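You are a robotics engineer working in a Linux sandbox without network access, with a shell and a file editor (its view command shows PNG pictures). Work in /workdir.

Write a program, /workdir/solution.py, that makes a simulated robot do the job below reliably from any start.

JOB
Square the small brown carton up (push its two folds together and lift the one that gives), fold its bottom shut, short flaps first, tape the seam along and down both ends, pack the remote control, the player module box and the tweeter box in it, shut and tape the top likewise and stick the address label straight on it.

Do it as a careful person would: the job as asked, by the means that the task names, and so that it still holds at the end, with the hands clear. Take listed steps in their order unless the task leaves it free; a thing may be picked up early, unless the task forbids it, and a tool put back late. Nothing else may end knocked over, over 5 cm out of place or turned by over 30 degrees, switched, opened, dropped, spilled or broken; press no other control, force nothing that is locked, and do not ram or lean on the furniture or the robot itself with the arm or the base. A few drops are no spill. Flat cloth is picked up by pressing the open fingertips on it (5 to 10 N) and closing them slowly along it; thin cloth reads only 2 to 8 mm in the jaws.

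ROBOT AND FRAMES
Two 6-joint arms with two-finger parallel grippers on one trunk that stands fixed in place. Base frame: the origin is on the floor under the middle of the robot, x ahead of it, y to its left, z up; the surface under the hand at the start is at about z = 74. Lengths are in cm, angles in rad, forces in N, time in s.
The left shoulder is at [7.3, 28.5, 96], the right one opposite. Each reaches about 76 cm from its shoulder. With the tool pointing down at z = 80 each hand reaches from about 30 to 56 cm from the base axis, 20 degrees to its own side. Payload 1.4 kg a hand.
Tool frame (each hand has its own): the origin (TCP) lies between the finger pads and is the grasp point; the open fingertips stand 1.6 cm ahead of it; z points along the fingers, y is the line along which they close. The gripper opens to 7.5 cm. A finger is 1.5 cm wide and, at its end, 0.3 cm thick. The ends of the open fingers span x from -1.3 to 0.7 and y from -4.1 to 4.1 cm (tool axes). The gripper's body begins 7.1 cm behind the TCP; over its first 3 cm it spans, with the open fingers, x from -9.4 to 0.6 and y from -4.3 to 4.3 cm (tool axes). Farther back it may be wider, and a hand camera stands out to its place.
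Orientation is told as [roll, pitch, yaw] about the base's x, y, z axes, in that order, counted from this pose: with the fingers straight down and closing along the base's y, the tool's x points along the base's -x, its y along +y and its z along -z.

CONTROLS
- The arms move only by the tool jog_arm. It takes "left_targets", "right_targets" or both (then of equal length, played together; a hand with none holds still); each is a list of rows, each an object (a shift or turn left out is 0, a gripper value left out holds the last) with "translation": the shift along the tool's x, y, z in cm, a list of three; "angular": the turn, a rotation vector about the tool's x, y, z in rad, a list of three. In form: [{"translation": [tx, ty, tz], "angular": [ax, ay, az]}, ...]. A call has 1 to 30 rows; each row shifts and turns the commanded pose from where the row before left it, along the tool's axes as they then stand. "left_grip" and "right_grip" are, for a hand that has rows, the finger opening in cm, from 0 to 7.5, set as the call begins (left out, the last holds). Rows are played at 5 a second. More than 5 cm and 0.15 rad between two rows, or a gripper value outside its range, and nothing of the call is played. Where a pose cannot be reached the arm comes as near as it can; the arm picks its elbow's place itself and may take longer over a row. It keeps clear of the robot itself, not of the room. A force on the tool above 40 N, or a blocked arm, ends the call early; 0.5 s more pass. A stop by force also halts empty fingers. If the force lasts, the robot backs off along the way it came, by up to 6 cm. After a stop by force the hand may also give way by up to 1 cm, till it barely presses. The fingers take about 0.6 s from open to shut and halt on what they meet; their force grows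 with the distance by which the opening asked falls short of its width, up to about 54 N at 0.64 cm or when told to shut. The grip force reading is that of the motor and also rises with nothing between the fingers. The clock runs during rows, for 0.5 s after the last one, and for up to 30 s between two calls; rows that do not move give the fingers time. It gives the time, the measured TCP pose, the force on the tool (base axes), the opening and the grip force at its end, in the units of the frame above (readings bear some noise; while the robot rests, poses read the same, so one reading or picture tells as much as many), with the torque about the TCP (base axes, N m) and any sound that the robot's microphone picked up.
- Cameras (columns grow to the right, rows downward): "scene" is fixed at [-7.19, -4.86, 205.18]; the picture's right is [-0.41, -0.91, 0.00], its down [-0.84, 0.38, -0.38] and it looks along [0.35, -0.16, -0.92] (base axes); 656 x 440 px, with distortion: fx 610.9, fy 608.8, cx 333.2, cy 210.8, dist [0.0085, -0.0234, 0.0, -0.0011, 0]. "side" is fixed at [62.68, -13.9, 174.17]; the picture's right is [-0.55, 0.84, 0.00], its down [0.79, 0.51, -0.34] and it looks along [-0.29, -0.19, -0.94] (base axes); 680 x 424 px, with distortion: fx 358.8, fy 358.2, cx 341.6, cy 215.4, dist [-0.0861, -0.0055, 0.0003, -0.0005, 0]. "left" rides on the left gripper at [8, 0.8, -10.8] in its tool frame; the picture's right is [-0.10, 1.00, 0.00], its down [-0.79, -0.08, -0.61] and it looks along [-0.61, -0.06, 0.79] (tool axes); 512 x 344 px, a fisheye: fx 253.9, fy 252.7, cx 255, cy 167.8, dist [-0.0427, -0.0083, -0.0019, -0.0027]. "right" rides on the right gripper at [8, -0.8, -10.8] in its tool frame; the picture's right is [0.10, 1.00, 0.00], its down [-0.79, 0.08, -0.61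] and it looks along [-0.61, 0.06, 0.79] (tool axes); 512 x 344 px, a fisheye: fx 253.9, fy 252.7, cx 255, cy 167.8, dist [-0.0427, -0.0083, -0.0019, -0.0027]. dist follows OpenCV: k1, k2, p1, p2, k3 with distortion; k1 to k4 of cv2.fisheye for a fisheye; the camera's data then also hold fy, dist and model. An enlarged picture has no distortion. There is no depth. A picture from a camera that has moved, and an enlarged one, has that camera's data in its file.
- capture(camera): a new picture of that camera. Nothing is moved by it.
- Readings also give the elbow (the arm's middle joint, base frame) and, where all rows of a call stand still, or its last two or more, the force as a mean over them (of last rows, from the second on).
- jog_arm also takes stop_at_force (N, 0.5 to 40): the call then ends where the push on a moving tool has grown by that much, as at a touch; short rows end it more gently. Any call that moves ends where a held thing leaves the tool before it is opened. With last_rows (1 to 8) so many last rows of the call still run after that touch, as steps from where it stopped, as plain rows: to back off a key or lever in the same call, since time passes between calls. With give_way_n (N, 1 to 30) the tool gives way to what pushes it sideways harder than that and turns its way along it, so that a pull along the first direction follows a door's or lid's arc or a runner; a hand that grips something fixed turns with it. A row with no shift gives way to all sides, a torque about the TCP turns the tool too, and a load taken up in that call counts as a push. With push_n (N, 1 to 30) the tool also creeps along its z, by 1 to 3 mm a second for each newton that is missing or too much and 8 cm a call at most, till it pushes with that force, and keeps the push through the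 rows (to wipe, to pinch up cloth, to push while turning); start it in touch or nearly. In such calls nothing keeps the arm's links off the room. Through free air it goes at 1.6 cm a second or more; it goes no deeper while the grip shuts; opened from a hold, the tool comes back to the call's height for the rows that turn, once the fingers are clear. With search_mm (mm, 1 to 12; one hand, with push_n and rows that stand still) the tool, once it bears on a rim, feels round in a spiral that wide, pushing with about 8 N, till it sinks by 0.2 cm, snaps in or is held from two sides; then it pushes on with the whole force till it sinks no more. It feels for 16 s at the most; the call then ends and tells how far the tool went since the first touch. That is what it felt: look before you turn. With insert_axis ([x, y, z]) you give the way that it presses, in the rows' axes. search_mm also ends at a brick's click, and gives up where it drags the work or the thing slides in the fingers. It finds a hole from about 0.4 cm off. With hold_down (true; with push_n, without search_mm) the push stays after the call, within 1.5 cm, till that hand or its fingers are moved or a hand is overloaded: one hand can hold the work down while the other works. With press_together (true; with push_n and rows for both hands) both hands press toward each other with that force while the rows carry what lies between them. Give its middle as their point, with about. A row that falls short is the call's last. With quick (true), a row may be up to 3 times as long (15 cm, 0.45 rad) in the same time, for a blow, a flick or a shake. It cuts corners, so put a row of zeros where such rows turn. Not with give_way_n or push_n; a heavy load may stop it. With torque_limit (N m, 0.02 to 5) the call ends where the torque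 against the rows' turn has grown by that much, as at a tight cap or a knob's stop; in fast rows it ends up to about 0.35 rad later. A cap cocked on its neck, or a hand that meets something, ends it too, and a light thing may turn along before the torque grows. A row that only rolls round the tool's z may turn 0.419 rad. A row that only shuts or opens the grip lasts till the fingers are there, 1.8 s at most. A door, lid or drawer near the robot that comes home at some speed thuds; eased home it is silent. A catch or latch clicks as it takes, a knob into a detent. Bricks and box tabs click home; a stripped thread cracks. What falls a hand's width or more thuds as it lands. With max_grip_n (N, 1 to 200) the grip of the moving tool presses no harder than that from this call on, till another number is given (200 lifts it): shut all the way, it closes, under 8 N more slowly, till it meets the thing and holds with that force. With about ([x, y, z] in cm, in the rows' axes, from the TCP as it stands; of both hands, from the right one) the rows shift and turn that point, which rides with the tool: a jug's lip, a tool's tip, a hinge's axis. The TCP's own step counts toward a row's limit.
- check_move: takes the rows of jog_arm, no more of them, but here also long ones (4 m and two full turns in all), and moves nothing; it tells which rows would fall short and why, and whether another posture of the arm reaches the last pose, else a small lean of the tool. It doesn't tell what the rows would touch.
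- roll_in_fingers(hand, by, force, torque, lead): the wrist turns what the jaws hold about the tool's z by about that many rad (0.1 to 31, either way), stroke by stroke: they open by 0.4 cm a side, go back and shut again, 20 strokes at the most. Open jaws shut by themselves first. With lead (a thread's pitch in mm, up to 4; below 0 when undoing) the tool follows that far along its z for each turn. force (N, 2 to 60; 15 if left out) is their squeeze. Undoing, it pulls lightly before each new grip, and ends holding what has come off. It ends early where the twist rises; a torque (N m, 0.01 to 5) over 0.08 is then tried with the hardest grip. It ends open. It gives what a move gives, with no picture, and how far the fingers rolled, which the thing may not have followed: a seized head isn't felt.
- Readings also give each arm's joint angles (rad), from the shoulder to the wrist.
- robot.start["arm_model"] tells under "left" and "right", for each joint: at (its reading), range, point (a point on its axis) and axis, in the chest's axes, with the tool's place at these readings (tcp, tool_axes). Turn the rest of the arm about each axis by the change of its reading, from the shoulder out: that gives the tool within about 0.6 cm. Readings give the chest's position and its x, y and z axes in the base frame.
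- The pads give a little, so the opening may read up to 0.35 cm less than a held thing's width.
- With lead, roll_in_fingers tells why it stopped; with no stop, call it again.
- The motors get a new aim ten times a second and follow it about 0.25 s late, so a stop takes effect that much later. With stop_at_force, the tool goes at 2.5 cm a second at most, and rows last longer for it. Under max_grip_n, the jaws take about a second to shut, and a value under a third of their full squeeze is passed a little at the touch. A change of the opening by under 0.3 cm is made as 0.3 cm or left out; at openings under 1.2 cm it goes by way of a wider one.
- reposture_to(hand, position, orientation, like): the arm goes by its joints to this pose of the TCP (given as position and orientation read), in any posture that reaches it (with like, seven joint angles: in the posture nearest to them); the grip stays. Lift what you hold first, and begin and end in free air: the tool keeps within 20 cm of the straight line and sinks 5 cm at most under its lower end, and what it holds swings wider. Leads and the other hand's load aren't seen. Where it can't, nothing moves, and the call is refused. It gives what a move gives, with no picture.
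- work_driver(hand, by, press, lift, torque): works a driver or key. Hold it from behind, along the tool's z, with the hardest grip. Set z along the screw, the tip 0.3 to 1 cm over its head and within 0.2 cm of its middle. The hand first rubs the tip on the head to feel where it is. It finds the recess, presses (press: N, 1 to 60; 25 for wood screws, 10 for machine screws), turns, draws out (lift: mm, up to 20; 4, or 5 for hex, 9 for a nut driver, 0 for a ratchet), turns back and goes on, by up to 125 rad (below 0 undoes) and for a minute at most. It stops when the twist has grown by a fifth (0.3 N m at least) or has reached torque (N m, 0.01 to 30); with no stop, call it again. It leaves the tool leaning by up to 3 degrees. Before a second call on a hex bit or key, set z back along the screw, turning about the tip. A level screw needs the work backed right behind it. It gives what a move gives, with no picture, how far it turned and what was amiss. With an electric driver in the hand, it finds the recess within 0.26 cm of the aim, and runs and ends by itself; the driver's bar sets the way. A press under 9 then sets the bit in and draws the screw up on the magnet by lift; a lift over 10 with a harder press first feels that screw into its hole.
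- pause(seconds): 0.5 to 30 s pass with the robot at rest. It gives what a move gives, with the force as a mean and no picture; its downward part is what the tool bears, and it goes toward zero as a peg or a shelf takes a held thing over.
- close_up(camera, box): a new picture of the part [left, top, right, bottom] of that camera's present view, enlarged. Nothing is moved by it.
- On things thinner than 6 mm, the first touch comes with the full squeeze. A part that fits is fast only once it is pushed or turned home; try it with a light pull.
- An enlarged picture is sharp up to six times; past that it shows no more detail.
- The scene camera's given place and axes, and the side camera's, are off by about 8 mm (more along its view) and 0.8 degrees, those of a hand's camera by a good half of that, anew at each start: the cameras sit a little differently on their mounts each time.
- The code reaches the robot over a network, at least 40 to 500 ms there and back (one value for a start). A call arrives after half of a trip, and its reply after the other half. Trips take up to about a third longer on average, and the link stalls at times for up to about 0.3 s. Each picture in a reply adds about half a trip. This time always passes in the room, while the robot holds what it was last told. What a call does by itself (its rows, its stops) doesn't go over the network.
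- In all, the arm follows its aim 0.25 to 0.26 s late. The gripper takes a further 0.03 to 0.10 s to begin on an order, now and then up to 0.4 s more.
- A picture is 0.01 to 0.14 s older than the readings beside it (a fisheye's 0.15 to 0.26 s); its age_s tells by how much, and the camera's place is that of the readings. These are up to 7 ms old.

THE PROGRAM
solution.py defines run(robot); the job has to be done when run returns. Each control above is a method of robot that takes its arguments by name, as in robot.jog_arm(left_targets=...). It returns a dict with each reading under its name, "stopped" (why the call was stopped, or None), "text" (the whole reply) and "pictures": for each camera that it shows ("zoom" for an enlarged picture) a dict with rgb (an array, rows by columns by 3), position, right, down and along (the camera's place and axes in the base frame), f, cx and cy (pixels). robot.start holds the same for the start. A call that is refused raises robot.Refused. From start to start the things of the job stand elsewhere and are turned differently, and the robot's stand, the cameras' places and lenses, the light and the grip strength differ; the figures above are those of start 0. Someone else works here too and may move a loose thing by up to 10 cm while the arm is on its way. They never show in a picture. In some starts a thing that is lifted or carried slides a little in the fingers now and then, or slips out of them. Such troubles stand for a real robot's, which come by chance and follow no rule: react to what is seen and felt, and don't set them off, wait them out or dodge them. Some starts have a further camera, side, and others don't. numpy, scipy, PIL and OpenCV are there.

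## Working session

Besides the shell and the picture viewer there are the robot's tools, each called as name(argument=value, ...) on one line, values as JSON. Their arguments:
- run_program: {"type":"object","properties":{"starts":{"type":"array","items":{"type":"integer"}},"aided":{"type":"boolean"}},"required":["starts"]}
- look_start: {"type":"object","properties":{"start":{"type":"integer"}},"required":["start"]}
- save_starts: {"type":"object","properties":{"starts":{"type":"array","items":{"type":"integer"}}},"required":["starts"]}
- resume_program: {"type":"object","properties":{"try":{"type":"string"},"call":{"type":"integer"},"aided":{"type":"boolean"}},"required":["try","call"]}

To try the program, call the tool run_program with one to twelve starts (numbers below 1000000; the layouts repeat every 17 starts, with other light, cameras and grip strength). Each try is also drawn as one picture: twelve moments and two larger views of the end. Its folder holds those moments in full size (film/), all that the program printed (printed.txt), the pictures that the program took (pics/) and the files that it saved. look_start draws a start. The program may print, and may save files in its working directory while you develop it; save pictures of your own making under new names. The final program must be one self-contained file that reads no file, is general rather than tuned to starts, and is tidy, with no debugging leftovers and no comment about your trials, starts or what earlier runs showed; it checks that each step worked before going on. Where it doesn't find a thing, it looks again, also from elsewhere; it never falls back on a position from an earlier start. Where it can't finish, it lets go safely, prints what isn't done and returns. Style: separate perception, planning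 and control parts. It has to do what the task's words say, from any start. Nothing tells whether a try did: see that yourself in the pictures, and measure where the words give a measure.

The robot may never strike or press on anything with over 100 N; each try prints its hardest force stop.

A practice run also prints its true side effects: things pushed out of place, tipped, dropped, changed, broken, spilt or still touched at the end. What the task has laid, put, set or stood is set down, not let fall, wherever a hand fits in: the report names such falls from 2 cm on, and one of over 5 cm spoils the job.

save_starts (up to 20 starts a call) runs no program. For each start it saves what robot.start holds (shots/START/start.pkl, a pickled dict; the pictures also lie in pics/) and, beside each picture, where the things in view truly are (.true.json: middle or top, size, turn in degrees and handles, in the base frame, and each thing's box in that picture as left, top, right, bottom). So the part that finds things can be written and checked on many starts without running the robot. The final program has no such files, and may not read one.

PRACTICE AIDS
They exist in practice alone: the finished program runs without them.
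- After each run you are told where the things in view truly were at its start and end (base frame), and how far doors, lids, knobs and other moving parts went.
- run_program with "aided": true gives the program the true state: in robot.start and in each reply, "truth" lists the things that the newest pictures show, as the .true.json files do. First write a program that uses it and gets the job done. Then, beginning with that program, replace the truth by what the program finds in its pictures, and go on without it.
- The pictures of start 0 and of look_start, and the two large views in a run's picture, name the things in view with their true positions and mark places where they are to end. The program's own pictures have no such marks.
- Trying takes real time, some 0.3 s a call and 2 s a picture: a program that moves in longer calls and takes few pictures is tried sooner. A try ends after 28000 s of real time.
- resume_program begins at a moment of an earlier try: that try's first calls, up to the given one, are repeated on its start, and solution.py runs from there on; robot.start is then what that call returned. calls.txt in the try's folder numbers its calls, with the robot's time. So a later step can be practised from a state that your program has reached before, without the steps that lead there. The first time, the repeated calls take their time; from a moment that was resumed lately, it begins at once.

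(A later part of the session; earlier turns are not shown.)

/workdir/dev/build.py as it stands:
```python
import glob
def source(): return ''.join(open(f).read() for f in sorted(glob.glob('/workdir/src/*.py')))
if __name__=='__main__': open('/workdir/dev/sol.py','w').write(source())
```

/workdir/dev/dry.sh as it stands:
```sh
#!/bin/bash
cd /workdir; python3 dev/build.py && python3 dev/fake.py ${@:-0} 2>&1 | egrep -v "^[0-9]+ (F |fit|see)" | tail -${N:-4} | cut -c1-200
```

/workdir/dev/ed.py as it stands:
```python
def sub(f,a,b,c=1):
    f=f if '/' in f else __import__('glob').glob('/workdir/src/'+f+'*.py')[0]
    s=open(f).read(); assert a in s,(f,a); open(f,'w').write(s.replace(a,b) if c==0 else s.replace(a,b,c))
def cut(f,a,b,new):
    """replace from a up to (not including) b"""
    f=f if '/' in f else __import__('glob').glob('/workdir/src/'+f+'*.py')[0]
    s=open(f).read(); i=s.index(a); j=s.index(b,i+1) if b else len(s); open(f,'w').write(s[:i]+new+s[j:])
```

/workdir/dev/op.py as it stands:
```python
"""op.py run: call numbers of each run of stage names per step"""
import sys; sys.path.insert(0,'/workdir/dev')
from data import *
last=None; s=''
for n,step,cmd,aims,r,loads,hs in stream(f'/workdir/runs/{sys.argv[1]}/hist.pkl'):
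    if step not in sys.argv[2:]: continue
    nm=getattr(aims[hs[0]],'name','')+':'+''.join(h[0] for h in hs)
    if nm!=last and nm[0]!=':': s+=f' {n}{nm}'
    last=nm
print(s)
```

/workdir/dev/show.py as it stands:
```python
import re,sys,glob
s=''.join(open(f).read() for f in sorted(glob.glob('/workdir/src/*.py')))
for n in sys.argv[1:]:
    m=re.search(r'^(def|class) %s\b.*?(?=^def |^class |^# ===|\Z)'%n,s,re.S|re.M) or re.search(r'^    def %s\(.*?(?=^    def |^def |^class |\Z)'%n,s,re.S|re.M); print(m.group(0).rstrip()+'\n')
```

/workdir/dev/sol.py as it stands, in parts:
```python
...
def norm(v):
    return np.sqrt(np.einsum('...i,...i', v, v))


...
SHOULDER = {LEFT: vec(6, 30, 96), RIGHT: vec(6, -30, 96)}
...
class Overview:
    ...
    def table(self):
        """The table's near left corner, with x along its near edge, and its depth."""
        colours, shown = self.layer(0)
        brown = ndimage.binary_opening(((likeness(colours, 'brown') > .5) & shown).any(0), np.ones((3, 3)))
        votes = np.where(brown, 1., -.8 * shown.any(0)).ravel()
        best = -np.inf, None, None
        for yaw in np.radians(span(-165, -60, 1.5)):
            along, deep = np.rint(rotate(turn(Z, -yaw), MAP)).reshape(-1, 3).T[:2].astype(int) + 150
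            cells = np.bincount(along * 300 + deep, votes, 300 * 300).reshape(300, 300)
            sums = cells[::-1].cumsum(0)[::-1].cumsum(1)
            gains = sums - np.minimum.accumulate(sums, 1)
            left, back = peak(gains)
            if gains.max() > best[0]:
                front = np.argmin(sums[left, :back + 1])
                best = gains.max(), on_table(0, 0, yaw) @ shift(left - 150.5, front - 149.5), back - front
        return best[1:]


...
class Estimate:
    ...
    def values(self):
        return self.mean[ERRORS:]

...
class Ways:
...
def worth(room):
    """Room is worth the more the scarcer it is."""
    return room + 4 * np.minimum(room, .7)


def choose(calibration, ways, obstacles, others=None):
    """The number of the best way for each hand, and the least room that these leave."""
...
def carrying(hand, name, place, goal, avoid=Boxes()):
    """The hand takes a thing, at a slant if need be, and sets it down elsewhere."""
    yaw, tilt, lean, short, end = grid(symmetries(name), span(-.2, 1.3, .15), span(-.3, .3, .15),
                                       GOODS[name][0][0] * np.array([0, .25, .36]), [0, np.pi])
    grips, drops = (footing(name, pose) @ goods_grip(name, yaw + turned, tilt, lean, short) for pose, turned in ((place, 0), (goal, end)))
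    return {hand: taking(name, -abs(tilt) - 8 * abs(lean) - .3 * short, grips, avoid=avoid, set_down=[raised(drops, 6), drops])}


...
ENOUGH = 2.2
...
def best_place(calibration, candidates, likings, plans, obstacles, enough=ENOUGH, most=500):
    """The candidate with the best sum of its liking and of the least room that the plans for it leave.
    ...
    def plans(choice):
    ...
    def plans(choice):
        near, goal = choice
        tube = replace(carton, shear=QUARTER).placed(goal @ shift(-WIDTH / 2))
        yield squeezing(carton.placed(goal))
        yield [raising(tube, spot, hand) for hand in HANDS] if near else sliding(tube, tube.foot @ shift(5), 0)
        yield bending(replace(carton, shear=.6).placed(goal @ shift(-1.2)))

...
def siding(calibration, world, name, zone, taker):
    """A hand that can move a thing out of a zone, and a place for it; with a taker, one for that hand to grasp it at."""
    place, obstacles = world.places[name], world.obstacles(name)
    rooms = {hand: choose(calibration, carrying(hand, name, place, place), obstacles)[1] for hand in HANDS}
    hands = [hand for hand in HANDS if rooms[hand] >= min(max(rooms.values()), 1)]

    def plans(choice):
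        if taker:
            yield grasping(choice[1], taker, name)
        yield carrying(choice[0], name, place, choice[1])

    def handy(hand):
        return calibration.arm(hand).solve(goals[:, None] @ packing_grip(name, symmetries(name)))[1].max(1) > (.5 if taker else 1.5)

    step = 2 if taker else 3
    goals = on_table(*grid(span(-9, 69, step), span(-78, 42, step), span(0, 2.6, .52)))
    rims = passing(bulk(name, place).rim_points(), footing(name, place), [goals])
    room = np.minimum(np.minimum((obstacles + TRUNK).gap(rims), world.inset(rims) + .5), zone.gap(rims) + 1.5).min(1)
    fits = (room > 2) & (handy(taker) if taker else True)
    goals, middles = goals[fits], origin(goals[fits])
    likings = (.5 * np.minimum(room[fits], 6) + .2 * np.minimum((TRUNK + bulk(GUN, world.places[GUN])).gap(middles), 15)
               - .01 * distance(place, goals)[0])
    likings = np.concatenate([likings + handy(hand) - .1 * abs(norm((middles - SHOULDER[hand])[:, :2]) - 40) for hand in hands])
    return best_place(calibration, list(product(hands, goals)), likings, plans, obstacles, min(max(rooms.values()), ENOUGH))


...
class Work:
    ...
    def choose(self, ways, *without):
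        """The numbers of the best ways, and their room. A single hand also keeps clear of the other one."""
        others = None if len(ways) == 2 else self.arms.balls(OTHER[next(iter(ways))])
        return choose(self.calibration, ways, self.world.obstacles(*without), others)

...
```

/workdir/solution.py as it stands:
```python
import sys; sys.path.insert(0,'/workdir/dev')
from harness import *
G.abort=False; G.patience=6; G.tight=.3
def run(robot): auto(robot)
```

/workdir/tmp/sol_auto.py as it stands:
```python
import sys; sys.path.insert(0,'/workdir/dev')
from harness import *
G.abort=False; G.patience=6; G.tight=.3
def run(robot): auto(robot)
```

```bash
cd /workdir && python3 - <<'EOF'
import sys; sys.path.insert(0,'dev')
from ed import *
sub('d3',"""    best = -np.inf, None, None
    for number in np.argsort(-likings)[:most]:
        room, untried = enough, plans(candidates[number])
""","""    best, enough = (-np.inf, None, None), np.broadcast_to(enough, len(likings))
    for number in np.argsort(-likings - worth(enough))[:most]:
        room, untried = enough[number], plans(candidates[number])
""")
sub('d3',"""    rooms = {hand: choose(calibration, carrying(hand, name, place, place), obstacles)[1] for hand in HANDS}
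    hands = [hand for hand in HANDS if rooms[hand] >= min(max(rooms.values()), 1)]
""","""    rooms = [min(choose(calibration, carrying(hand, name, place, place), obstacles)[1], ENOUGH) for hand in HANDS]
""")
sub('d3',"""    likings = np.concatenate([likings + handy(hand) - .1 * abs(norm((middles - SHOULDER[hand])[:, :2]) - 40) for hand in hands])
    return best_place(calibration, list(product(hands, goals)), likings, plans, obstacles, min(max(rooms.values()), ENOUGH))
""","""    likings = np.concatenate([likings + 2 * handy(hand) - .1 * abs(norm((middles - SHOULDER[hand])[:, :2]) - 40) for hand in HANDS])
    return best_place(calibration, list(product(HANDS, goals)), likings, plans, obstacles, np.repeat(rooms, len(goals)))
""")
EOF
grep -n "ENOUGH\b" src/*.py | head -5; python3 dev/build.py; python3 tmp/sd.py 7 | cut -c1-150; python3 tmp/sd.py 2>&1 | sort -n | cut -c1-200; grep -n -B6 -A3 "TROUBLE" runs/083_start300/log.txt | cut -c1-140
```

```text
src/d3_places.py:7:ENOUGH = 2.2
src/d3_places.py:14:def best_place(calibration, candidates, likings, plans, obstacles, enough=ENOUGH, most=500):
src/d3_places.py:154:    rooms = [min(choose(calibration, carrying(hand, name, place, place), obstacles)[1], ENOUGH) for hand in HANDS]
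7 313 twe(3.0,3.0)l[36,3]d40 r3.0 1s; rem(1.2,0.7)r[24,-66]d40 r0.7 0s
7 211 twe(3.0,3.0)l[36,3]d40 r3.0 1s; rem(1.3,0.9)r[24,-66]d40 r0.9 0s
7 92 twe(3.0,3.0)l[36,3]d40 r3.0 1s; rem(1.4,0.8)r[24,-66]d40 r0.8 0s
7 75 twe(3.0,3.0)l[36,3]d40 r3.0 1s; rem(1.3,0.9)r[24,-66]d40 r0.9 0s
7 75 twe(3.0,3.0)l[36,3]d40 r3.0 1s; rem(1.1,0.7)r[24,-66]d40 r0.7 0s
7 58 twe(3.0,3.0)l[36,3]d40 r3.0 1s; rem(1.3,0.7)r[24,-66]d40 r0.7 0s
7 58 twe(3.0,3.0)l[36,3]d40 r3.0 1s; rem(1.3,0.7)r[24,-66]d40 r0.7 0s
7 24 twe(3.0,3.0)l[36,3]d40 r3.0 1s; rem(1.4,0.8)r[24,-66]d40 r0.8 0s
5 209 twe(2.7,3.0)r[6,-72]d42 r2.1 1s; rem(2.8,1.7)l[57,18]d52 r2.5 0s
5 73 twe(2.6,3.0)r[6,-75]d45 r3.0 1s; rem(2.8,1.6)l[57,18]d52 r2.5 0s
6 312 rem(-1.2,0.6)r[-9,-66]d39 r0.6 0s
6 57 rem(-1.7,0.7)r[-9,-66]d39 r0.7 0s
6 74 rem(-1.0,0.8)r[-3,-69]d40 r0.8 0s
7 24 twe(3.0,3.0)l[36,3]d40 r3.0 1s; rem(1.4,0.8)r[24,-66]d40 r0.8 0s
7 313 twe(3.0,3.0)l[36,3]d40 r3.0 1s; rem(1.2,0.7)r[24,-66]d40 r0.7 0s
7 58 twe(3.0,3.0)l[36,3]d40 r3.0 1s; rem(1.3,0.7)r[24,-66]d40 r0.7 0s
7 58 twe(3.0,3.0)l[36,3]d40 r3.0 1s; rem(1.3,0.7)r[24,-66]d40 r0.7 0s
7 75 twe(3.0,3.0)l[36,3]d40 r3.0 1s; rem(1.1,0.7)r[24,-66]d40 r0.7 0s
14 65 pla(3.0,2.6)r[-9,-69]d42 r1.9 0s; rem(3.0,2.9)r[30,-51]d32 r2.9 0s; twe(1.2,2.9)r[30,-78]d54 r2.9 1s
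15-414 held tape [0 -0.3] -2.00 [-0 -0.6 -0.6]
16-429 done r.rr.r.r.s [40 -12.2 11.9] y91 r90
17-429 == up2 t=621 cpu=86
18-460 == pack1 t=668 cpu=92
19-487 see remot r moved10 [-1 -0.5 0.7]
20-494 see remot L rest0 [0.3 -0.2 1.3]
21:494 TROUBLE the hands have no room at the remote control pack:3260 pick_up:2772 approach:2525
22-511 siding remo r [12 -87] [11 -78] 0s
23-522 see remot [-0.4 -0.9 -1.4]
24-569 == pack2 t=774 cpu=110
```

```bash
cd /workdir; for p in 305:122 316:131 318:82 319:137; do s=${p%%:*}; n=${p##*:}; echo "== $s"; awk -v n=$n '$1>=n-25 && $1<=n+30' runs/083_start$s/log.txt | cut -c1-190; python3 dev/op.py 083_start$s square; done; cat dev/hist.py; python3 dev/show.py _jog
```

```text
== 305
107 displace [0.3 1.2 0] 0.00
107 displace [1.8 1 0] 0.00
113 == square t=242 cpu=57
122 TEXT stop 7 (right hand): the force on the tool passed its limit at 40 N
144 == up1 t=297 cpu=60
 121lower:lr 122pinch:lr 124squeeze:lr 125lift:lr 126leave:lr 136lower:lr 137push:lr 138clear:lr 139bend:lr 140leave:lr
== 316
115 == seal1 t=225 cpu=38
131 TEXT stop 5 (right hand): the force on the tool passed its limit at 40 N
 75lower:lr 76pinch:lr 77squeeze:lr 78lift:lr 79leave:lr 89lower:lr 90push:lr 91clear:lr 92bend:lr 93leave:lr
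== 318
67 displace [-1.1 0.8 0] 0.00
67 displace [-1.3 0.3 0] 0.00
73 == square t=132 cpu=48
82 TEXT stop 6 (left hand): the force on the tool passed its limit at 40 N
105 == up1 t=182 cpu=52
 81lower:lr 82pinch:lr 85squeeze:lr 86lift:lr 87leave:lr 97lower:lr 98push:lr 99clear:lr 100bend:lr 101leave:lr
== 319
121 == seal1 t=232 cpu=46
137 TEXT stop 5 (right hand): the force on the tool passed its limit at 40 N
 81lower:lr 82pinch:lr 83squeeze:lr 84lift:lr 85leave:lr 95lower:lr 96push:lr 97clear:lr 98bend:lr 99leave:lr
"""hist.py run from to : poses of calls in the carton's frame"""
import sys; sys.path.insert(0,'/workdir/dev')
from data import *
np.set_printoptions(precision=1)
run,a,b=sys.argv[1],int(sys.argv[2]),int(sys.argv[3])
f=[x for x in glob.glob(f'/workdir/runs/{run}/state_*.pkl')]; w=pickle.load(open(max(f,key=os.path.getmtime),'rb'))[1]
for n,step,cmd,aims,r,loads,hs in stream(f'/workdir/runs/{run}/hist.pkl'):
    if a<=n<=b:
        for h in hs:
            A=w.calibration.arm(h); q=read_joints(r,h); P=A.pose(q); qc=solve_joints(h,cmd[h])[0]
            B=Arm(h,np.r_[np.zeros(6),-1,np.zeros(5)]).balls(qc,r[h+'_grip_width']); g=TRUNK.gap(B[:,:3])-B[:,3]; g[UPPER_ARM]=99; g2=ball_gaps(B[:HAND_BALLS],B[UPPER_ARM])
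            print(n,h[0],getattr(aims[h],'name',''),'tip',apply(P,TIP),'z',P[:3,2],'y',P[:3,1],'qc',qc,'w',r[h+'_grip_width'],'F',np.array(r[h+'_ft_force']),f'trunk {g.min():.1f}@{g.argmin()} arm {g2.min():.1f}')
    def _jog(self, ways, arguments, tries=35):
        """Play one call through commanded poses, and keep track of where it leaves the commands.

        A row that falls a little short ends the call, so the rest is played in another one.
        """
        for hand, way in ways.items():
            arguments[hand + '_targets'] = [{'translation': origin(row).tolist(), 'angular': rotation_vector(row).tolist()}
                                            for row in inverse(way[:-1]) @ way[1:]]
        try:
            self.readings = self.robot.jog_arm(**arguments)
        except self.robot.Refused as refusal:
            self._give_up(f'a move was refused ({refusal})')
        if self.readings['stopped']:
            self.commands = {hand: read_pose(self.readings, hand) for hand in HANDS}
            self._give_up(f'a move was stopped ({self.readings["stopped"]})', Bump if 'force' in self.readings['stopped'] else Trouble)
        shorts = re.findall(r'(left|right) hand out of reach.*?row (\d+).*?short by ([\d.]+) cm', self.readings['text'])
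        row = min(int(short[1]) for short in shorts) if shorts else len(way) - 1
        self.commands.update({hand: way[row] for hand, way in ways.items()})
        for hand, _, short in shorts:
            resting = tool_pose(hand, self._resting_command(hand))
            apart = distance(self.commands[hand], resting)[0]
            self.commands[hand] = blend(self.commands[hand], resting, min(float(short) / (apart + .01), 1))
        if not tries or any(float(short[2]) > 2 for short in shorts):
            self._give_up('a hand does not reach its aim')
        if row < len(way) - 1:
            pieces = int(max(self._rows(self.commands[hand], way[row + 1]) for hand, way in ways.items())) + 1
            self._jog({hand: np.concatenate([blend(self.commands[hand], way[row + 1], np.arange(pieces) / pieces), way[row + 1:]])
                       for hand, way in ways.items()}, arguments, tries - 1)
```

```bash
cd /workdir && python3 dev/hist.py 083_start305 121 124 | cut -c1-200; python3 dev/hist.py 083_start318 81 83 | cut -c1-200;  python3 dev/hist.py 083_start316 130 132 | cut -c1-200; python3 dev/hist.py 083_start319 136 138 | cut -c1-200; python3 dev/show.py move truing
```

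```text
121 l lower tip [45.2 11.5 73.9] z [ 0.2 -0.5 -0.8] y [-0.3  0.7 -0.6] qc [-0.2  0.6  2.   0.1  0.5 -0.7] w 0.0 F [3.1 0.5 4.7] trunk 15.2@30 arm 16.0
121 r lower tip [ 38.4 -26.3  74.3] z [ 0.3  0.5 -0.8] y [0.4 0.7 0.6] qc [-0.2  0.4  2.3  0.2 -0.6  0.4] w 0.99 F [-1.6  0.5  8.8] trunk 9.1@30 arm 13.8
122 l pinch tip [45.1 10.7 74.1] z [ 0.2 -0.5 -0.8] y [-0.3  0.7 -0.6] qc [-0.2  0.7  2.  -0.   0.4 -0.7] w 0.0 F [0.4 0.9 0.6] trunk 13.6@30 arm 15.8
122 r pinch tip [ 38.5 -25.5  74.4] z [ 0.3  0.5 -0.8] y [0.5 0.7 0.6] qc [-0.2  0.6  2.3  0.  -0.5  0.4] w 0.99 F [ 0.4 -0.2  0.1] trunk 7.8@30 arm 13.4
123 l pinch tip [44.7  9.5 74.2] z [ 0.2 -0.5 -0.8] y [-0.3  0.7 -0.6] qc [-0.2  0.7  2.  -0.1  0.4 -0.7] w 0.0 F [ 0.8 12.2  0.5] trunk 14.7@30 arm 15.9
123 r pinch tip [ 38.9 -24.7  75.9] z [ 0.3  0.5 -0.8] y [0.4 0.7 0.6] qc [-0.2  0.6  2.3  0.  -0.6  0.4] w 0.91 F [ -3.1 -12.2  -2.4] trunk 8.7@30 arm 13.4
124 l squeeze tip [44.7  9.2 74.3] z [ 0.2 -0.5 -0.8] y [-0.3  0.7 -0.6] qc [-0.3  0.7  2.  -0.1  0.6 -0.8] w 0.0 F [ 8.8 18.3 -2.9] trunk 13.0@30 arm 15.9
124 r squeeze tip [ 39.1 -24.3  76.2] z [ 0.3  0.5 -0.8] y [0.4 0.7 0.6] qc [-0.1  0.5  2.3  0.1 -0.7  0.5] w 0.87 F [ -3.1 -18.2  -1. ] trunk 8.9@30 arm 13.5
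81 l lower tip [44.8 16.5 74. ] z [ 0.5 -0.4 -0.8] y [-0.6  0.5 -0.6] qc [-0.1  0.5  2.2 -0.1  0.3 -1.1] w 0.0 F [-1.4  0.9  8.7] trunk 15.7@41 arm 14.5
81 r lower tip [ 42.3 -21.5  74.3] z [-0.1  0.6 -0.8] y [-0.1  0.8  0.6] qc [-0.1  0.8  1.5  0.9 -0.6 -0.1] w 0.99 F [-8.1  0.   8.1] trunk 16.1@41 arm 16.4
82 l pinch tip [45.  16.1 74.4] z [ 0.5 -0.3 -0.8] y [-0.7  0.5 -0.6] qc [-0.1  0.7  2.2 -0.2  0.2 -1.1] w 0.0 F [-0.2 -0.5 -1.4] trunk 14.7@30 arm 14.4
82 r pinch tip [ 42.3 -21.1  74.5] z [-0.1  0.6 -0.8] y [-0.1  0.8  0.6] qc [-0.   1.   1.5  0.8 -0.6 -0.1] w 0.99 F [-2.  -1.   0.4] trunk 16.3@41 arm 18.7
83 l pinch tip [44.5 15.1 74.2] z [ 0.4 -0.4 -0.8] y [-0.7  0.5 -0.6] qc [-0.1  0.7  2.2 -0.2  0.3 -1.1] w 0.0 F [-4.  16.5  5.8] trunk 15.6@41 arm 14.5
83 r pinch tip [ 42.9 -19.5  75.8] z [-0.   0.6 -0.8] y [-0.1  0.8  0.6] qc [-0.   0.9  1.5  0.8 -0.6 -0.1] w 0.93 F [-4.9 -8.8  0.5] trunk 16.2@41 arm 18.0
131 r lower tip [ 19.1 -60.9  79.5] z [-0. -0. -1.] y [ 0.8 -0.6  0. ] qc [-1.2  0.4  1.8  1.   0.   1. ] w 5.0 F [1.1 0.4 0.5] trunk 14.2@5 arm 17.3
132 l leave tip [ 46.9 -12.4 102.6] z [ 0.2 -0.7 -0.7] y [ 1.  -0.   0.3] qc [-0.8  0.7  0.8  0.8  0.3  0.8] w 4.5 F [-2.   1.5 -1.5] trunk 14.2@41 arm 22.7
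132 r lower tip [ 19.1 -60.9  79.5] z [-0. -0. -1.] y [ 0.8 -0.6  0. ] qc [-1.2  0.5  1.9  0.8  0.   1. ] w 5.0 F [-0.3  2.4  5.9] trunk 13.1@9 arm 16.6
137 r lower tip [ 21.5 -52.1  79.8] z [-0. -0. -1.] y [ 0.6 -0.8  0. ] qc [-1.1  0.1  2.2  0.9 -0.   1.4] w 5.0 F [0.4 0.1 0.4] trunk 5.6@3 arm 14.5
138 l leave tip [45.1 10.1 87.2] z [ 0.2 -0.6 -0.8] y [ 0.3  0.8 -0.5] qc [-0.2  0.5  1.8  0.5  0.6 -0.2] w 0.0 F [-0.4  0.1 -0.4] trunk 16.0@41 arm 17.6
138 r lower tip [ 21.4 -52.1  79.7] z [ 0. -0. -1.] y [ 0.6 -0.8  0. ] qc [-1.1  0.2  2.3  0.6 -0.   1.4] w 5.0 F [ 0.4 -0.1  9. ] trunk 4.8@9 arm 13.5
    def move(self, ways, pace=1., grips=None, **options):
        """Take each hand in straight lines through its aims (or bare poses), both hands in step.

        If a touch close to one of the aims is hard enough to stop the robot, the hands go on from there more gently.
        """
        both = {hand: as_aims(ways.get(hand, [self.aims[hand]])) for hand in HANDS}
        try:
            self._move(ways, pace, grips, options)
        except Bump:
            misses = [max(distance(self.pose(hand), aims[:count + 1][-1].pose)[0] for hand, aims in both.items())
                      for count in range(max(map(len, ways.values())))]
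            if min(misses) > 2.5:
                raise
            reached = np.argmax(np.array(misses) < min(misses) + .5)
            self._move({hand: aims[reached:] or aims[-1:] for hand, aims in both.items()}, .1, grips, options)

def truing(carton, goal):
    """With the near and the right flap in their jaws, the hands slide the upright tube to its place and twist it past square."""
    states = [replace(carton, shear=shear).placed(goal) for shear in (QUARTER + .2, QUARTER + .03)]
    along, slant = grid([-4, -2], span(0, 1.05, .15))
    ways = {}
    for hand, flap in ((LEFT, NEAR), (RIGHT, RIGHT_END)):
        first, twisted, last = (flap_grip(state, flap, along, slant) for state in (carton, *states))
        ways[hand] = Ways(3.5, -slant, ready=[raised(first, 5.5)], lower=[first], twist=[twisted, last], leave=[raised(last, 5.5)])
    return ways
```

```bash
cd /workdir && python3 dev/build.py && python3 tmp/unused.py | head -5 && cp tmp/sol_auto.py solution.py && dev/dry.sh 2>&1 | tail -1
```

```text
unused ['_', 'run']
dups []
attrs []
match ['score']
undefined set()
371 == end t=960 cpu=74
```

run_program(starts=[320,323,325,326,327,328,329,330,331,338,345,347], aided=true)

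```text
start 320: the program ran to its end; ended at 1814 s after 1056 calls; force stops 0; side effects: none; picture: runs/084_start320/film.png
truly, at the start (base frame, cm): remote control middle [44.6, -6.1, 74.9], turned 78.0 degrees; small brown carton inside top [34.0, -22.9, 81.3], turned -165.0 degrees; player module box middle [53.2, 7.0, 75.4], turned 43.0 degrees; tweeter box middle [56.1, -20.3, 75.8], turned 43.0 degrees; address label middle [67.5, -22.4, 81.5], turned -108.0 degrees; small brown carton back wall middle [21.6, -30.6, 75.1], turned to 178.0 degrees (shut 90.0, open 0.0); small brown carton back bottom flap middle [19.4, -22.5, 75.1], turned to 0.0 degrees (shut 90.0, open 0.0); small brown carton back top flap middle [23.8, -38.7, 75.1], turned to 0.0 degrees (shut 90.0, open 0.0); small brown carton left wall middle [38.0, -26.1, 74.8], turned to 2.0 degrees (shut 90.0, open 0.0); small brown carton right top flap middle [20.8, -39.1, 74.4], turned to -0.0 degrees (shut 90.0, open 0.0); small brown carton front bottom flap middle [32.9, -18.8, 74.2], turned to 0.0 degrees (shut 90.0, open 0.0); small brown carton left bottom flap middle [35.9, -18.4, 74.8], turned to 0.0 degrees (shut 90.0, open 0.0); small brown carton front top flap middle [37.3, -35.0, 74.2], turned to 0.0 degrees (shut 90.0, open 0.0); small brown carton left top flap middle [40.1, -33.8, 74.8], turned to 0.0 degrees (shut 90.0, open 0.0); carton leaflet middle [52.1, -55.7, 87.3], turned -130.0 degrees; red tape gun middle [7.1, -57.1, 76.9], turned -50.0 degrees
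truly, at the end (base frame, cm): small brown carton middle [41.1, -15.7, 79.0], turned -94.0 degrees; address label middle [30.2, -15.6, 84.0], turned -3.0 degrees; small brown carton back top flap middle [30.3, -15.1, 83.8], turned to 90.3 degrees (shut 90.0, open 0.0); small brown carton right top flap middle [33.5, -21.9, 83.4], turned to 90.0 degrees (shut 90.0, open 0.0); small brown carton back wall middle [26.7, -14.9, 79.0], turned to 90.6 degrees (shut 90.0, open 0.0); small brown carton front top flap middle [37.5, -15.5, 83.8], turned to 90.3 degrees (shut 90.0, open 0.0); small brown carton left top flap middle [34.4, -8.7, 83.4], turned to 90.0 degrees (shut 90.0, open 0.0); small brown carton right wall middle [33.2, -25.4, 79.0], turned to 89.4 degrees (shut 90.0, open 0.0); small brown carton left wall middle [34.6, -5.1, 79.0], turned to 89.4 degrees (shut 90.0, open 0.0); small brown carton back bottom flap middle [30.3, -15.1, 74.2], turned to 90.0 degrees (shut 90.0, open 0.0); small brown carton front bottom flap middle [37.5, -15.5, 74.2], turned to 90.0 degrees (shut 90.0, open 0.0)
truly, parts that move: small brown carton back wall turns from 90 (shut) to 0 (open) degrees: 178 at the start, 45 to 178 on the way, 90.6 at the end; small brown carton back bottom flap turns from 90 (shut) to 0 (open) degrees: 0 at the start, -11 to 90.4 on the way, 90 at the end; small brown carton back top flap turns from 90 (shut) to 0 (open) degrees: 0 at the start, -12.1 to 90.4 on the way, 90.3 at the end; small brown carton left wall turns from 90 (shut) to 0 (open) degrees: 2 at the start, 2 to 135 on the way, 89.4 at the end; small brown carton right top flap turns from 90 (shut) to 0 (open) degrees: -0 at the start, -0 to 107.7 on the way, 90 at the end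; small brown carton front bottom flap turns from 90 (shut) to 0 (open) degrees: 0 at the start, -0.7 to 90.3 on the way, 90 at the end; small brown carton left bottom flap turns from 90 (shut) to 0 (open) degrees: 0 at the start, 0 to 130.4 on the way, 89.7 at the end; small brown carton front top flap turns from 90 (shut) to 0 (open) degrees: 0 at the start, -0.3 to 90.3 on the way, 90.3 at the end

start 323: the program ran to its end; ended at 1328 s after 973 calls; force stops 1, the hardest at 40 N; side effects: none; picture: runs/084_start323/film.png
truly, at the start (base frame, cm): small brown carton middle [29.0, -20.1, 74.2], turned -108.0 degrees; remote control middle [52.7, -26.6, 74.9], turned 166.0 degrees; small brown carton inside top [25.0, -18.8, 81.3], turned -108.0 degrees; player module box middle [52.0, -10.0, 75.4], turned 14.0 degrees; tweeter box middle [40.9, -7.2, 75.8], turned -176.0 degrees; address label middle [69.0, -8.2, 81.5], turned -141.0 degrees; small brown carton back wall middle [24.6, -33.4, 75.1], turned to 178.0 degrees (shut 90.0, open 0.0); small brown carton back bottom flap middle [16.6, -30.7, 75.1], turned to 0.0 degrees (shut 90.0, open 0.0); small brown carton back top flap middle [32.6, -36.0, 75.1], turned to 0.0 degrees (shut 90.0, open 0.0); small brown carton left bottom flap middle [22.3, -14.7, 74.8], turned to 0.0 degrees (shut 90.0, open 0.0); small brown carton left wall middle [29.9, -17.2, 74.8], turned to 2.0 degrees (shut 90.0, open 0.0); small brown carton front bottom flap middle [21.0, -17.5, 74.2], turned to 0.0 degrees (shut 90.0, open 0.0); small brown carton front top flap middle [36.9, -22.7, 74.2], turned to 0.0 degrees (shut 90.0, open 0.0); small brown carton left top flap middle [37.5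, -19.7, 74.8], turned to 0.0 degrees (shut 90.0, open 0.0); red tape gun middle [14.3, -51.4, 76.9], turned -26.0 degrees; carton leaflet middle [56.1, -52.1, 87.3], turned -128.0 degrees
truly, at the end (base frame, cm): small brown carton middle [49.1, -15.3, 79.0], turned -92.0 degrees; address label middle [38.4, -14.9, 84.0], turned 178.0 degrees; small brown carton back top flap middle [38.3, -14.8, 83.8], turned to 90.3 degrees (shut 90.0, open 0.0); small brown carton right top flap middle [41.7, -21.6, 83.4], turned to 90.0 degrees (shut 90.0, open 0.0); small brown carton front top flap middle [45.5, -15.1, 83.8], turned to 90.3 degrees (shut 90.0, open 0.0); small brown carton back wall middle [34.7, -14.7, 79.0], turned to 90.0 degrees (shut 90.0, open 0.0); small brown carton left top flap middle [42.2, -8.4, 83.4], turned to 90.0 degrees (shut 90.0, open 0.0); small brown carton right wall middle [41.5, -25.2, 79.0], turned to 90.0 degrees (shut 90.0, open 0.0); small brown carton left wall middle [42.3, -4.8, 79.0], turned to 90.0 degrees (shut 90.0, open 0.0); carton leaflet middle [56.1, -52.1, 87.3], turned -128.0 degrees; red tape gun middle [13.8, -53.0, 76.9], turned -13.0 degrees
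truly, parts that move: small brown carton back wall turns from 90 (shut) to 0 (open) degrees: 178 at the start, 45 to 178 on the way, 90 at the end; small brown carton back bottom flap turns from 90 (shut) to 0 (open) degrees: 0 at the start, -11.9 to 90.4 on the way, 90 at the end; small brown carton back top flap turns from 90 (shut) to 0 (open) degrees: 0 at the start, -12.1 to 90.3 on the way, 90.3 at the end; small brown carton left bottom flap turns from 90 (shut) to 0 (open) degrees: 0 at the start, 0 to 120.4 on the way, 89.7 at the end; small brown carton left wall turns from 90 (shut) to 0 (open) degrees: 2 at the start, 2 to 135 on the way, 90 at the end; small brown carton front bottom flap turns from 90 (shut) to 0 (open) degrees: 0 at the start, -0.7 to 90.3 on the way, 90 at the end; small brown carton front top flap turns from 90 (shut) to 0 (open) degrees: 0 at the start, -1.5 to 90.3 on the way, 90.3 at the end; small brown carton left top flap turns from 90 (shut) to 0 (open) degrees: 0 at the start, 0 to 114.6 on the way, 90 at the end

start 325: the program ran to its end; ended at 1809 s after 934 calls; force stops 0; side effects: none; picture: runs/084_start325/film.png
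truly, at the start (base frame, cm): small brown carton middle [25.4, 3.5, 74.2], turned -82.0 degrees; remote control middle [48.9, 15.4, 74.9], turned 88.0 degrees; small brown carton inside top [21.2, 2.8, 81.3], turned -82.0 degrees; player module box middle [38.6, 40.5, 75.4], turned 109.0 degrees; tweeter box middle [31.4, 21.9, 75.8], turned 38.0 degrees; address label middle [48.4, 37.5, 81.5], turned -86.0 degrees; small brown carton left wall middle [25.0, 6.4, 74.8], turned to 2.0 degrees (shut 90.0, open 0.0); small brown carton left top flap middle [32.9, 7.6, 74.8], turned to 0.0 degrees (shut 90.0, open 0.0); small brown carton front top flap middle [33.7, 4.7, 74.2], turned to 0.0 degrees (shut 90.0, open 0.0); small brown carton left bottom flap middle [17.1, 5.3, 74.8], turned to 0.0 degrees (shut 90.0, open 0.0); small brown carton front bottom flap middle [17.1, 2.2, 74.2], turned to 0.0 degrees (shut 90.0, open 0.0); small brown carton back wall middle [27.4, -10.4, 75.1], turned to 178.0 degrees (shut 90.0, open 0.0); small brown carton back top flap middle [35.7, -9.2, 75.1], turned to 0.0 degrees (shut 90.0, open 0.0); small brown carton back bottom flap middle [19.2, -11.6, 75.1], turned to 0.0 degrees (shut 90.0, open 0.0); small brown carton right wall middle [27.9, -13.4, 74.4], turned to 2.0 degrees (shut 90.0, open 0.0); small brown carton right top flap middle [35.8, -12.2, 74.4], turned to -0.0 degrees (shut 90.0, open 0.0)
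truly, at the end (base frame, cm): small brown carton middle [47.2, -12.3, 79.0], turned -90.0 degrees; address label middle [36.8, -12.1, 84.0], turned 180.0 degrees; small brown carton back top flap middle [36.4, -12.3, 83.8], turned to 90.3 degrees (shut 90.0, open 0.0); small brown carton right top flap middle [40.0, -18.9, 83.4], turned to 90.0 degrees (shut 90.0, open 0.0); small brown carton front top flap middle [43.7, -12.3, 83.8], turned to 90.3 degrees (shut 90.0, open 0.0); small brown carton back wall middle [32.9, -12.3, 79.0], turned to 90.3 degrees (shut 90.0, open 0.0); small brown carton left top flap middle [40.1, -5.7, 83.4], turned to 90.0 degrees (shut 90.0, open 0.0); small brown carton right wall middle [40.0, -22.5, 79.0], turned to 89.7 degrees (shut 90.0, open 0.0); small brown carton left wall middle [40.1, -2.1, 79.0], turned to 89.7 degrees (shut 90.0, open 0.0); red tape gun middle [24.6, -46.3, 76.9], turned 33.0 degrees; carton leaflet middle [68.9, -9.2, 87.3], turned -97.0 degrees
truly, parts that move: small brown carton left wall turns from 90 (shut) to 0 (open) degrees: 2 at the start, 2 to 135 on the way, 89.7 at the end; small brown carton left top flap turns from 90 (shut) to 0 (open) degrees: 0 at the start, 0 to 117.8 on the way, 90 at the end; small brown carton front top flap turns from 90 (shut) to 0 (open) degrees: 0 at the start, -1.4 to 90.4 on the way, 90.3 at the end; small brown carton left bottom flap turns from 90 (shut) to 0 (open) degrees: 0 at the start, 0 to 130.6 on the way, 89.7 at the end; small brown carton front bottom flap turns from 90 (shut) to 0 (open) degrees: 0 at the start, -0.6 to 90.4 on the way, 90 at the end; small brown carton back wall turns from 90 (shut) to 0 (open) degrees: 178 at the start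, 45 to 178 on the way, 90.3 at the end; small brown carton back top flap turns from 90 (shut) to 0 (open) degrees: 0 at the start, -12.6 to 90.4 on the way, 90.3 at the end; small brown carton back bottom flap turns from 90 (shut) to 0 (open) degrees: 0 at the start, -13 to 90.4 on the way, 90 at the end

start 326: the program ran to its end; ended at 1441 s after 960 calls; force stops 0; side effects: none; picture: runs/084_start326/film.png
truly, at the start (base frame, cm): remote control middle [50.2, -2.2, 74.9], turned 154.0 degrees; small brown carton inside top [28.0, -27.2, 81.3], turned -128.0 degrees; player module box middle [51.6, -24.2, 75.4], turned -39.0 degrees; tweeter box middle [37.8, -10.8, 75.8], turned -35.0 degrees; address label middle [62.4, -16.8, 81.5], turned -120.0 degrees; small brown carton back wall middle [22.8, -40.8, 75.1], turned to 178.0 degrees (shut 90.0, open 0.0); small brown carton back bottom flap middle [16.1, -35.7, 75.1], turned to 0.0 degrees (shut 90.0, open 0.0); small brown carton back top flap middle [29.4, -45.9, 75.1], turned to 0.0 degrees (shut 90.0, open 0.0); small brown carton left bottom flap middle [26.8, -22.5, 74.8], turned to 0.0 degrees (shut 90.0, open 0.0); small brown carton left wall middle [33.1, -27.3, 74.8], turned to 2.0 degrees (shut 90.0, open 0.0); small brown carton front bottom flap middle [24.7, -24.6, 74.2], turned to 0.0 degrees (shut 90.0, open 0.0); small brown carton front top flap middle [37.9, -34.8, 74.2], turned to 0.0 degrees (shut 90.0, open 0.0); small brown carton left top flap middle [39.5, -32.2, 74.8], turned to 0.0 degrees (shut 90.0, open 0.0); carton leaflet middle [55.6, -58.2, 87.3], turned -134.0 degrees; red tape gun middle [12.0, -69.8, 76.9], turned -50.0 degrees
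truly, at the end (base frame, cm): small brown carton middle [46.9, -18.3, 79.0], turned -95.0 degrees; address label middle [36.2, -17.2, 84.0], turned 177.0 degrees; small brown carton back top flap middle [36.1, -17.5, 83.8], turned to 90.3 degrees (shut 90.0, open 0.0); small brown carton right top flap middle [39.2, -24.4, 83.4], turned to 90.0 degrees (shut 90.0, open 0.0); small brown carton front top flap middle [43.3, -18.0, 83.8], turned to 90.3 degrees (shut 90.0, open 0.0); small brown carton back wall middle [32.6, -17.2, 79.0], turned to 90.5 degrees (shut 90.0, open 0.0); small brown carton left top flap middle [40.3, -11.2, 83.4], turned to 90.0 degrees (shut 90.0, open 0.0); small brown carton right wall middle [38.9, -27.9, 79.0], turned to 89.5 degrees (shut 90.0, open 0.0); small brown carton left wall middle [40.6, -7.6, 79.0], turned to 89.5 degrees (shut 90.0, open 0.0); label feeder middle [65.2, -18.5, 77.7], turned -120.0 degrees
truly, parts that move: small brown carton back wall turns from 90 (shut) to 0 (open) degrees: 178 at the start, 45 to 178 on the way, 90.5 at the end; small brown carton back bottom flap turns from 90 (shut) to 0 (open) degrees: 0 at the start, -11.3 to 90.4 on the way, 90 at the end; small brown carton back top flap turns from 90 (shut) to 0 (open) degrees: 0 at the start, -11.7 to 90.3 on the way, 90.3 at the end; small brown carton left bottom flap turns from 90 (shut) to 0 (open) degrees: 0 at the start, 0 to 124.9 on the way, 89.7 at the end; small brown carton left wall turns from 90 (shut) to 0 (open) degrees: 2 at the start, 2 to 135 on the way, 89.5 at the end; small brown carton front bottom flap turns from 90 (shut) to 0 (open) degrees: 0 at the start, -0.6 to 90.3 on the way, 90 at the end; small brown carton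 front top flap turns from 90 (shut) to 0 (open) degrees: 0 at the start, 0 to 90.3 on the way, 90.3 at the end; small brown carton left top flap turns from 90 (shut) to 0 (open) degrees: 0 at the start, 0 to 118.8 on the way, 90 at the end

start 327: the program ran to its end; ended at 1653 s after 1069 calls; force stops 0; side effects: none; picture: runs/084_start327/film.png
truly, at the start (base frame, cm): remote control middle [50.0, 3.1, 74.9], turned -156.0 degrees; small brown carton inside top [36.3, -20.4, 81.3], turned -128.0 degrees; player module box middle [59.2, 7.9, 75.4], turned -39.0 degrees; tweeter box middle [36.0, -0.9, 75.8], turned -93.0 degrees; address label middle [64.8, -4.7, 81.5], turned -103.0 degrees; small brown carton left bottom flap middle [35.2, -15.7, 74.8], turned to 0.0 degrees (shut 90.0, open 0.0); small brown carton front bottom flap middle [33.0, -17.8, 74.2], turned to 0.0 degrees (shut 90.0, open 0.0); small brown carton left wall middle [41.5, -20.6, 74.8], turned to 2.0 degrees (shut 90.0, open 0.0); small brown carton back bottom flap middle [24.5, -28.9, 75.1], turned to 0.0 degrees (shut 90.0, open 0.0); small brown carton back wall middle [31.1, -34.0, 75.1], turned to 178.0 degrees (shut 90.0, open 0.0); small brown carton left top flap middle [47.8, -25.4, 74.8], turned to 0.0 degrees (shut 90.0, open 0.0); small brown carton front top flap middle [46.3, -28.1, 74.2], turned to 0.0 degrees (shut 90.0, open 0.0); small brown carton right bottom flap middle [22.9, -31.5, 74.4], turned to -0.0 degrees (shut 90.0, open 0.0); small brown carton back top flap middle [37.8, -39.1, 75.1], turned to 0.0 degrees (shut 90.0, open 0.0); carton leaflet middle [58.2, -46.1, 87.3], turned -136.0 degrees; label feeder middle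 [68.0, -5.4, 77.7], turned -103.0 degrees
truly, at the end (base frame, cm): small brown carton middle [45.1, -22.6, 79.0], turned -98.0 degrees; address label middle [34.7, -20.9, 84.0], turned 174.0 degrees; small brown carton back top flap middle [34.4, -21.2, 83.8], turned to 90.3 degrees (shut 90.0, open 0.0); small brown carton right top flap middle [37.1, -28.2, 83.4], turned to 90.0 degrees (shut 90.0, open 0.0); small brown carton front top flap middle [41.6, -22.1, 83.8], turned to 90.3 degrees (shut 90.0, open 0.0); small brown carton back wall middle [30.9, -20.7, 79.0], turned to 90.3 degrees (shut 90.0, open 0.0); small brown carton left top flap middle [38.9, -15.1, 83.4], turned to 90.0 degrees (shut 90.0, open 0.0); small brown carton right wall middle [36.6, -31.7, 79.0], turned to 89.7 degrees (shut 90.0, open 0.0); small brown carton left wall middle [39.4, -11.6, 79.0], turned to 89.7 degrees (shut 90.0, open 0.0); red tape gun middle [14.8, -58.7, 76.9], turned 15.0 degrees; carton leaflet middle [59.6, -47.5, 87.3], turned -131.0 degrees
truly, parts that move: small brown carton left bottom flap turns from 90 (shut) to 0 (open) degrees: 0 at the start, 0 to 130.6 on the way, 89.7 at the end; small brown carton front bottom flap turns from 90 (shut) to 0 (open) degrees: 0 at the start, -0.9 to 90.3 on the way, 90 at the end; small brown carton left wall turns from 90 (shut) to 0 (open) degrees: 2 at the start, 2 to 135 on the way, 89.7 at the end; small brown carton back bottom flap turns from 90 (shut) to 0 (open) degrees: 0 at the start, -10 to 90.4 on the way, 90 at the end; small brown carton back wall turns from 90 (shut) to 0 (open) degrees: 178 at the start, 45 to 178 on the way, 90.3 at the end; small brown carton left top flap turns from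 90 (shut) to 0 (open) degrees: 0 at the start, 0 to 118.9 on the way, 90 at the end; small brown carton front top flap turns from 90 (shut) to 0 (open) degrees: 0 at the start, -0.5 to 90.4 on the way, 90.3 at the end; small brown carton right bottom flap turns from 90 (shut) to 0 (open) degrees: -0 at the start, -0 to 122 on the way, 89.7 at the end

start 328: the program ran to its end; ended at 1469 s after 962 calls; force stops 0; side effects: none; picture: runs/084_start328/film.png
truly, at the start (base frame, cm): remote control middle [47.7, -1.6, 74.9], turned 30.0 degrees; small brown carton inside top [29.1, -7.1, 81.3], turned -149.0 degrees; player module box middle [47.4, 18.5, 75.4], turned -122.0 degrees; tweeter box middle [51.8, 6.8, 75.8], turned -21.0 degrees; address label middle [66.7, 1.8, 81.5], turned -153.0 degrees; small brown carton back wall middle [19.3, -17.9, 75.1], turned to 178.0 degrees (shut 90.0, open 0.0); small brown carton left wall middle [33.9, -9.1, 74.8], turned to 2.0 degrees (shut 90.0, open 0.0); small brown carton front top flap middle [35.6, -17.8, 74.2], turned to 0.0 degrees (shut 90.0, open 0.0); small brown carton left top flap middle [38.0, -16.0, 74.8], turned to 0.0 degrees (shut 90.0, open 0.0); small brown carton back top flap middle [23.7, -25.1, 75.1], turned to 0.0 degrees (shut 90.0, open 0.0); small brown carton left bottom flap middle [29.7, -2.3, 74.8], turned to 0.0 degrees (shut 90.0, open 0.0); small brown carton front bottom flap middle [27.0, -3.5, 74.2], turned to 0.0 degrees (shut 90.0, open 0.0); small brown carton back bottom flap middle [15.0, -10.7, 75.1], turned to 0.0 degrees (shut 90.0, open 0.0); carton leaflet middle [50.0, -35.8, 87.3], turned -128.0 degrees
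truly, at the end (base frame, cm): small brown carton middle [43.4, -11.7, 79.0], turned -88.0 degrees; address label middle [31.9, -11.8, 84.0], turned 178.0 degrees; small brown carton back top flap middle [32.6, -12.1, 83.8], turned to 90.3 degrees (shut 90.0, open 0.0); small brown carton right top flap middle [36.4, -18.6, 83.4], turned to 90.0 degrees (shut 90.0, open 0.0); small brown carton front top flap middle [39.8, -11.8, 83.8], turned to 90.3 degrees (shut 90.0, open 0.0); small brown carton back wall middle [29.0, -12.2, 79.0], turned to 90.3 degrees (shut 90.0, open 0.0); small brown carton left top flap middle [36.0, -5.3, 83.4], turned to 90.0 degrees (shut 90.0, open 0.0); small brown carton right wall middle [36.5, -22.1, 79.0], turned to 89.7 degrees (shut 90.0, open 0.0); small brown carton left wall middle [35.9, -1.8, 79.0], turned to 89.7 degrees (shut 90.0, open 0.0); carton leaflet middle [50.0, -35.8, 87.3], turned -128.0 degrees
truly, parts that move: small brown carton back wall turns from 90 (shut) to 0 (open) degrees: 178 at the start, 45 to 178 on the way, 90.3 at the end; small brown carton left wall turns from 90 (shut) to 0 (open) degrees: 2 at the start, 2 to 135 on the way, 89.7 at the end; small brown carton front top flap turns from 90 (shut) to 0 (open) degrees: 0 at the start, 0 to 90.4 on the way, 90.3 at the end; small brown carton left top flap turns from 90 (shut) to 0 (open) degrees: 0 at the start, 0 to 115.8 on the way, 90 at the end; small brown carton back top flap turns from 90 (shut) to 0 (open) degrees: 0 at the start, -11.4 to 90.3 on the way, 90.3 at the end; small brown carton left bottom flap turns from 90 (shut) to 0 (open) degrees: 0 at the start, 0 to 127.9 on the way, 89.7 at the end; small brown carton front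 bottom flap turns from 90 (shut) to 0 (open) degrees: 0 at the start, -0.4 to 90.4 on the way, 90 at the end; small brown carton back bottom flap turns from 90 (shut) to 0 (open) degrees: 0 at the start, -8.5 to 90.4 on the way, 90 at the end

start 329: the program ran to its end; ended at 1332 s after 982 calls; force stops 0; side effects: none; picture: runs/084_start329/film.png
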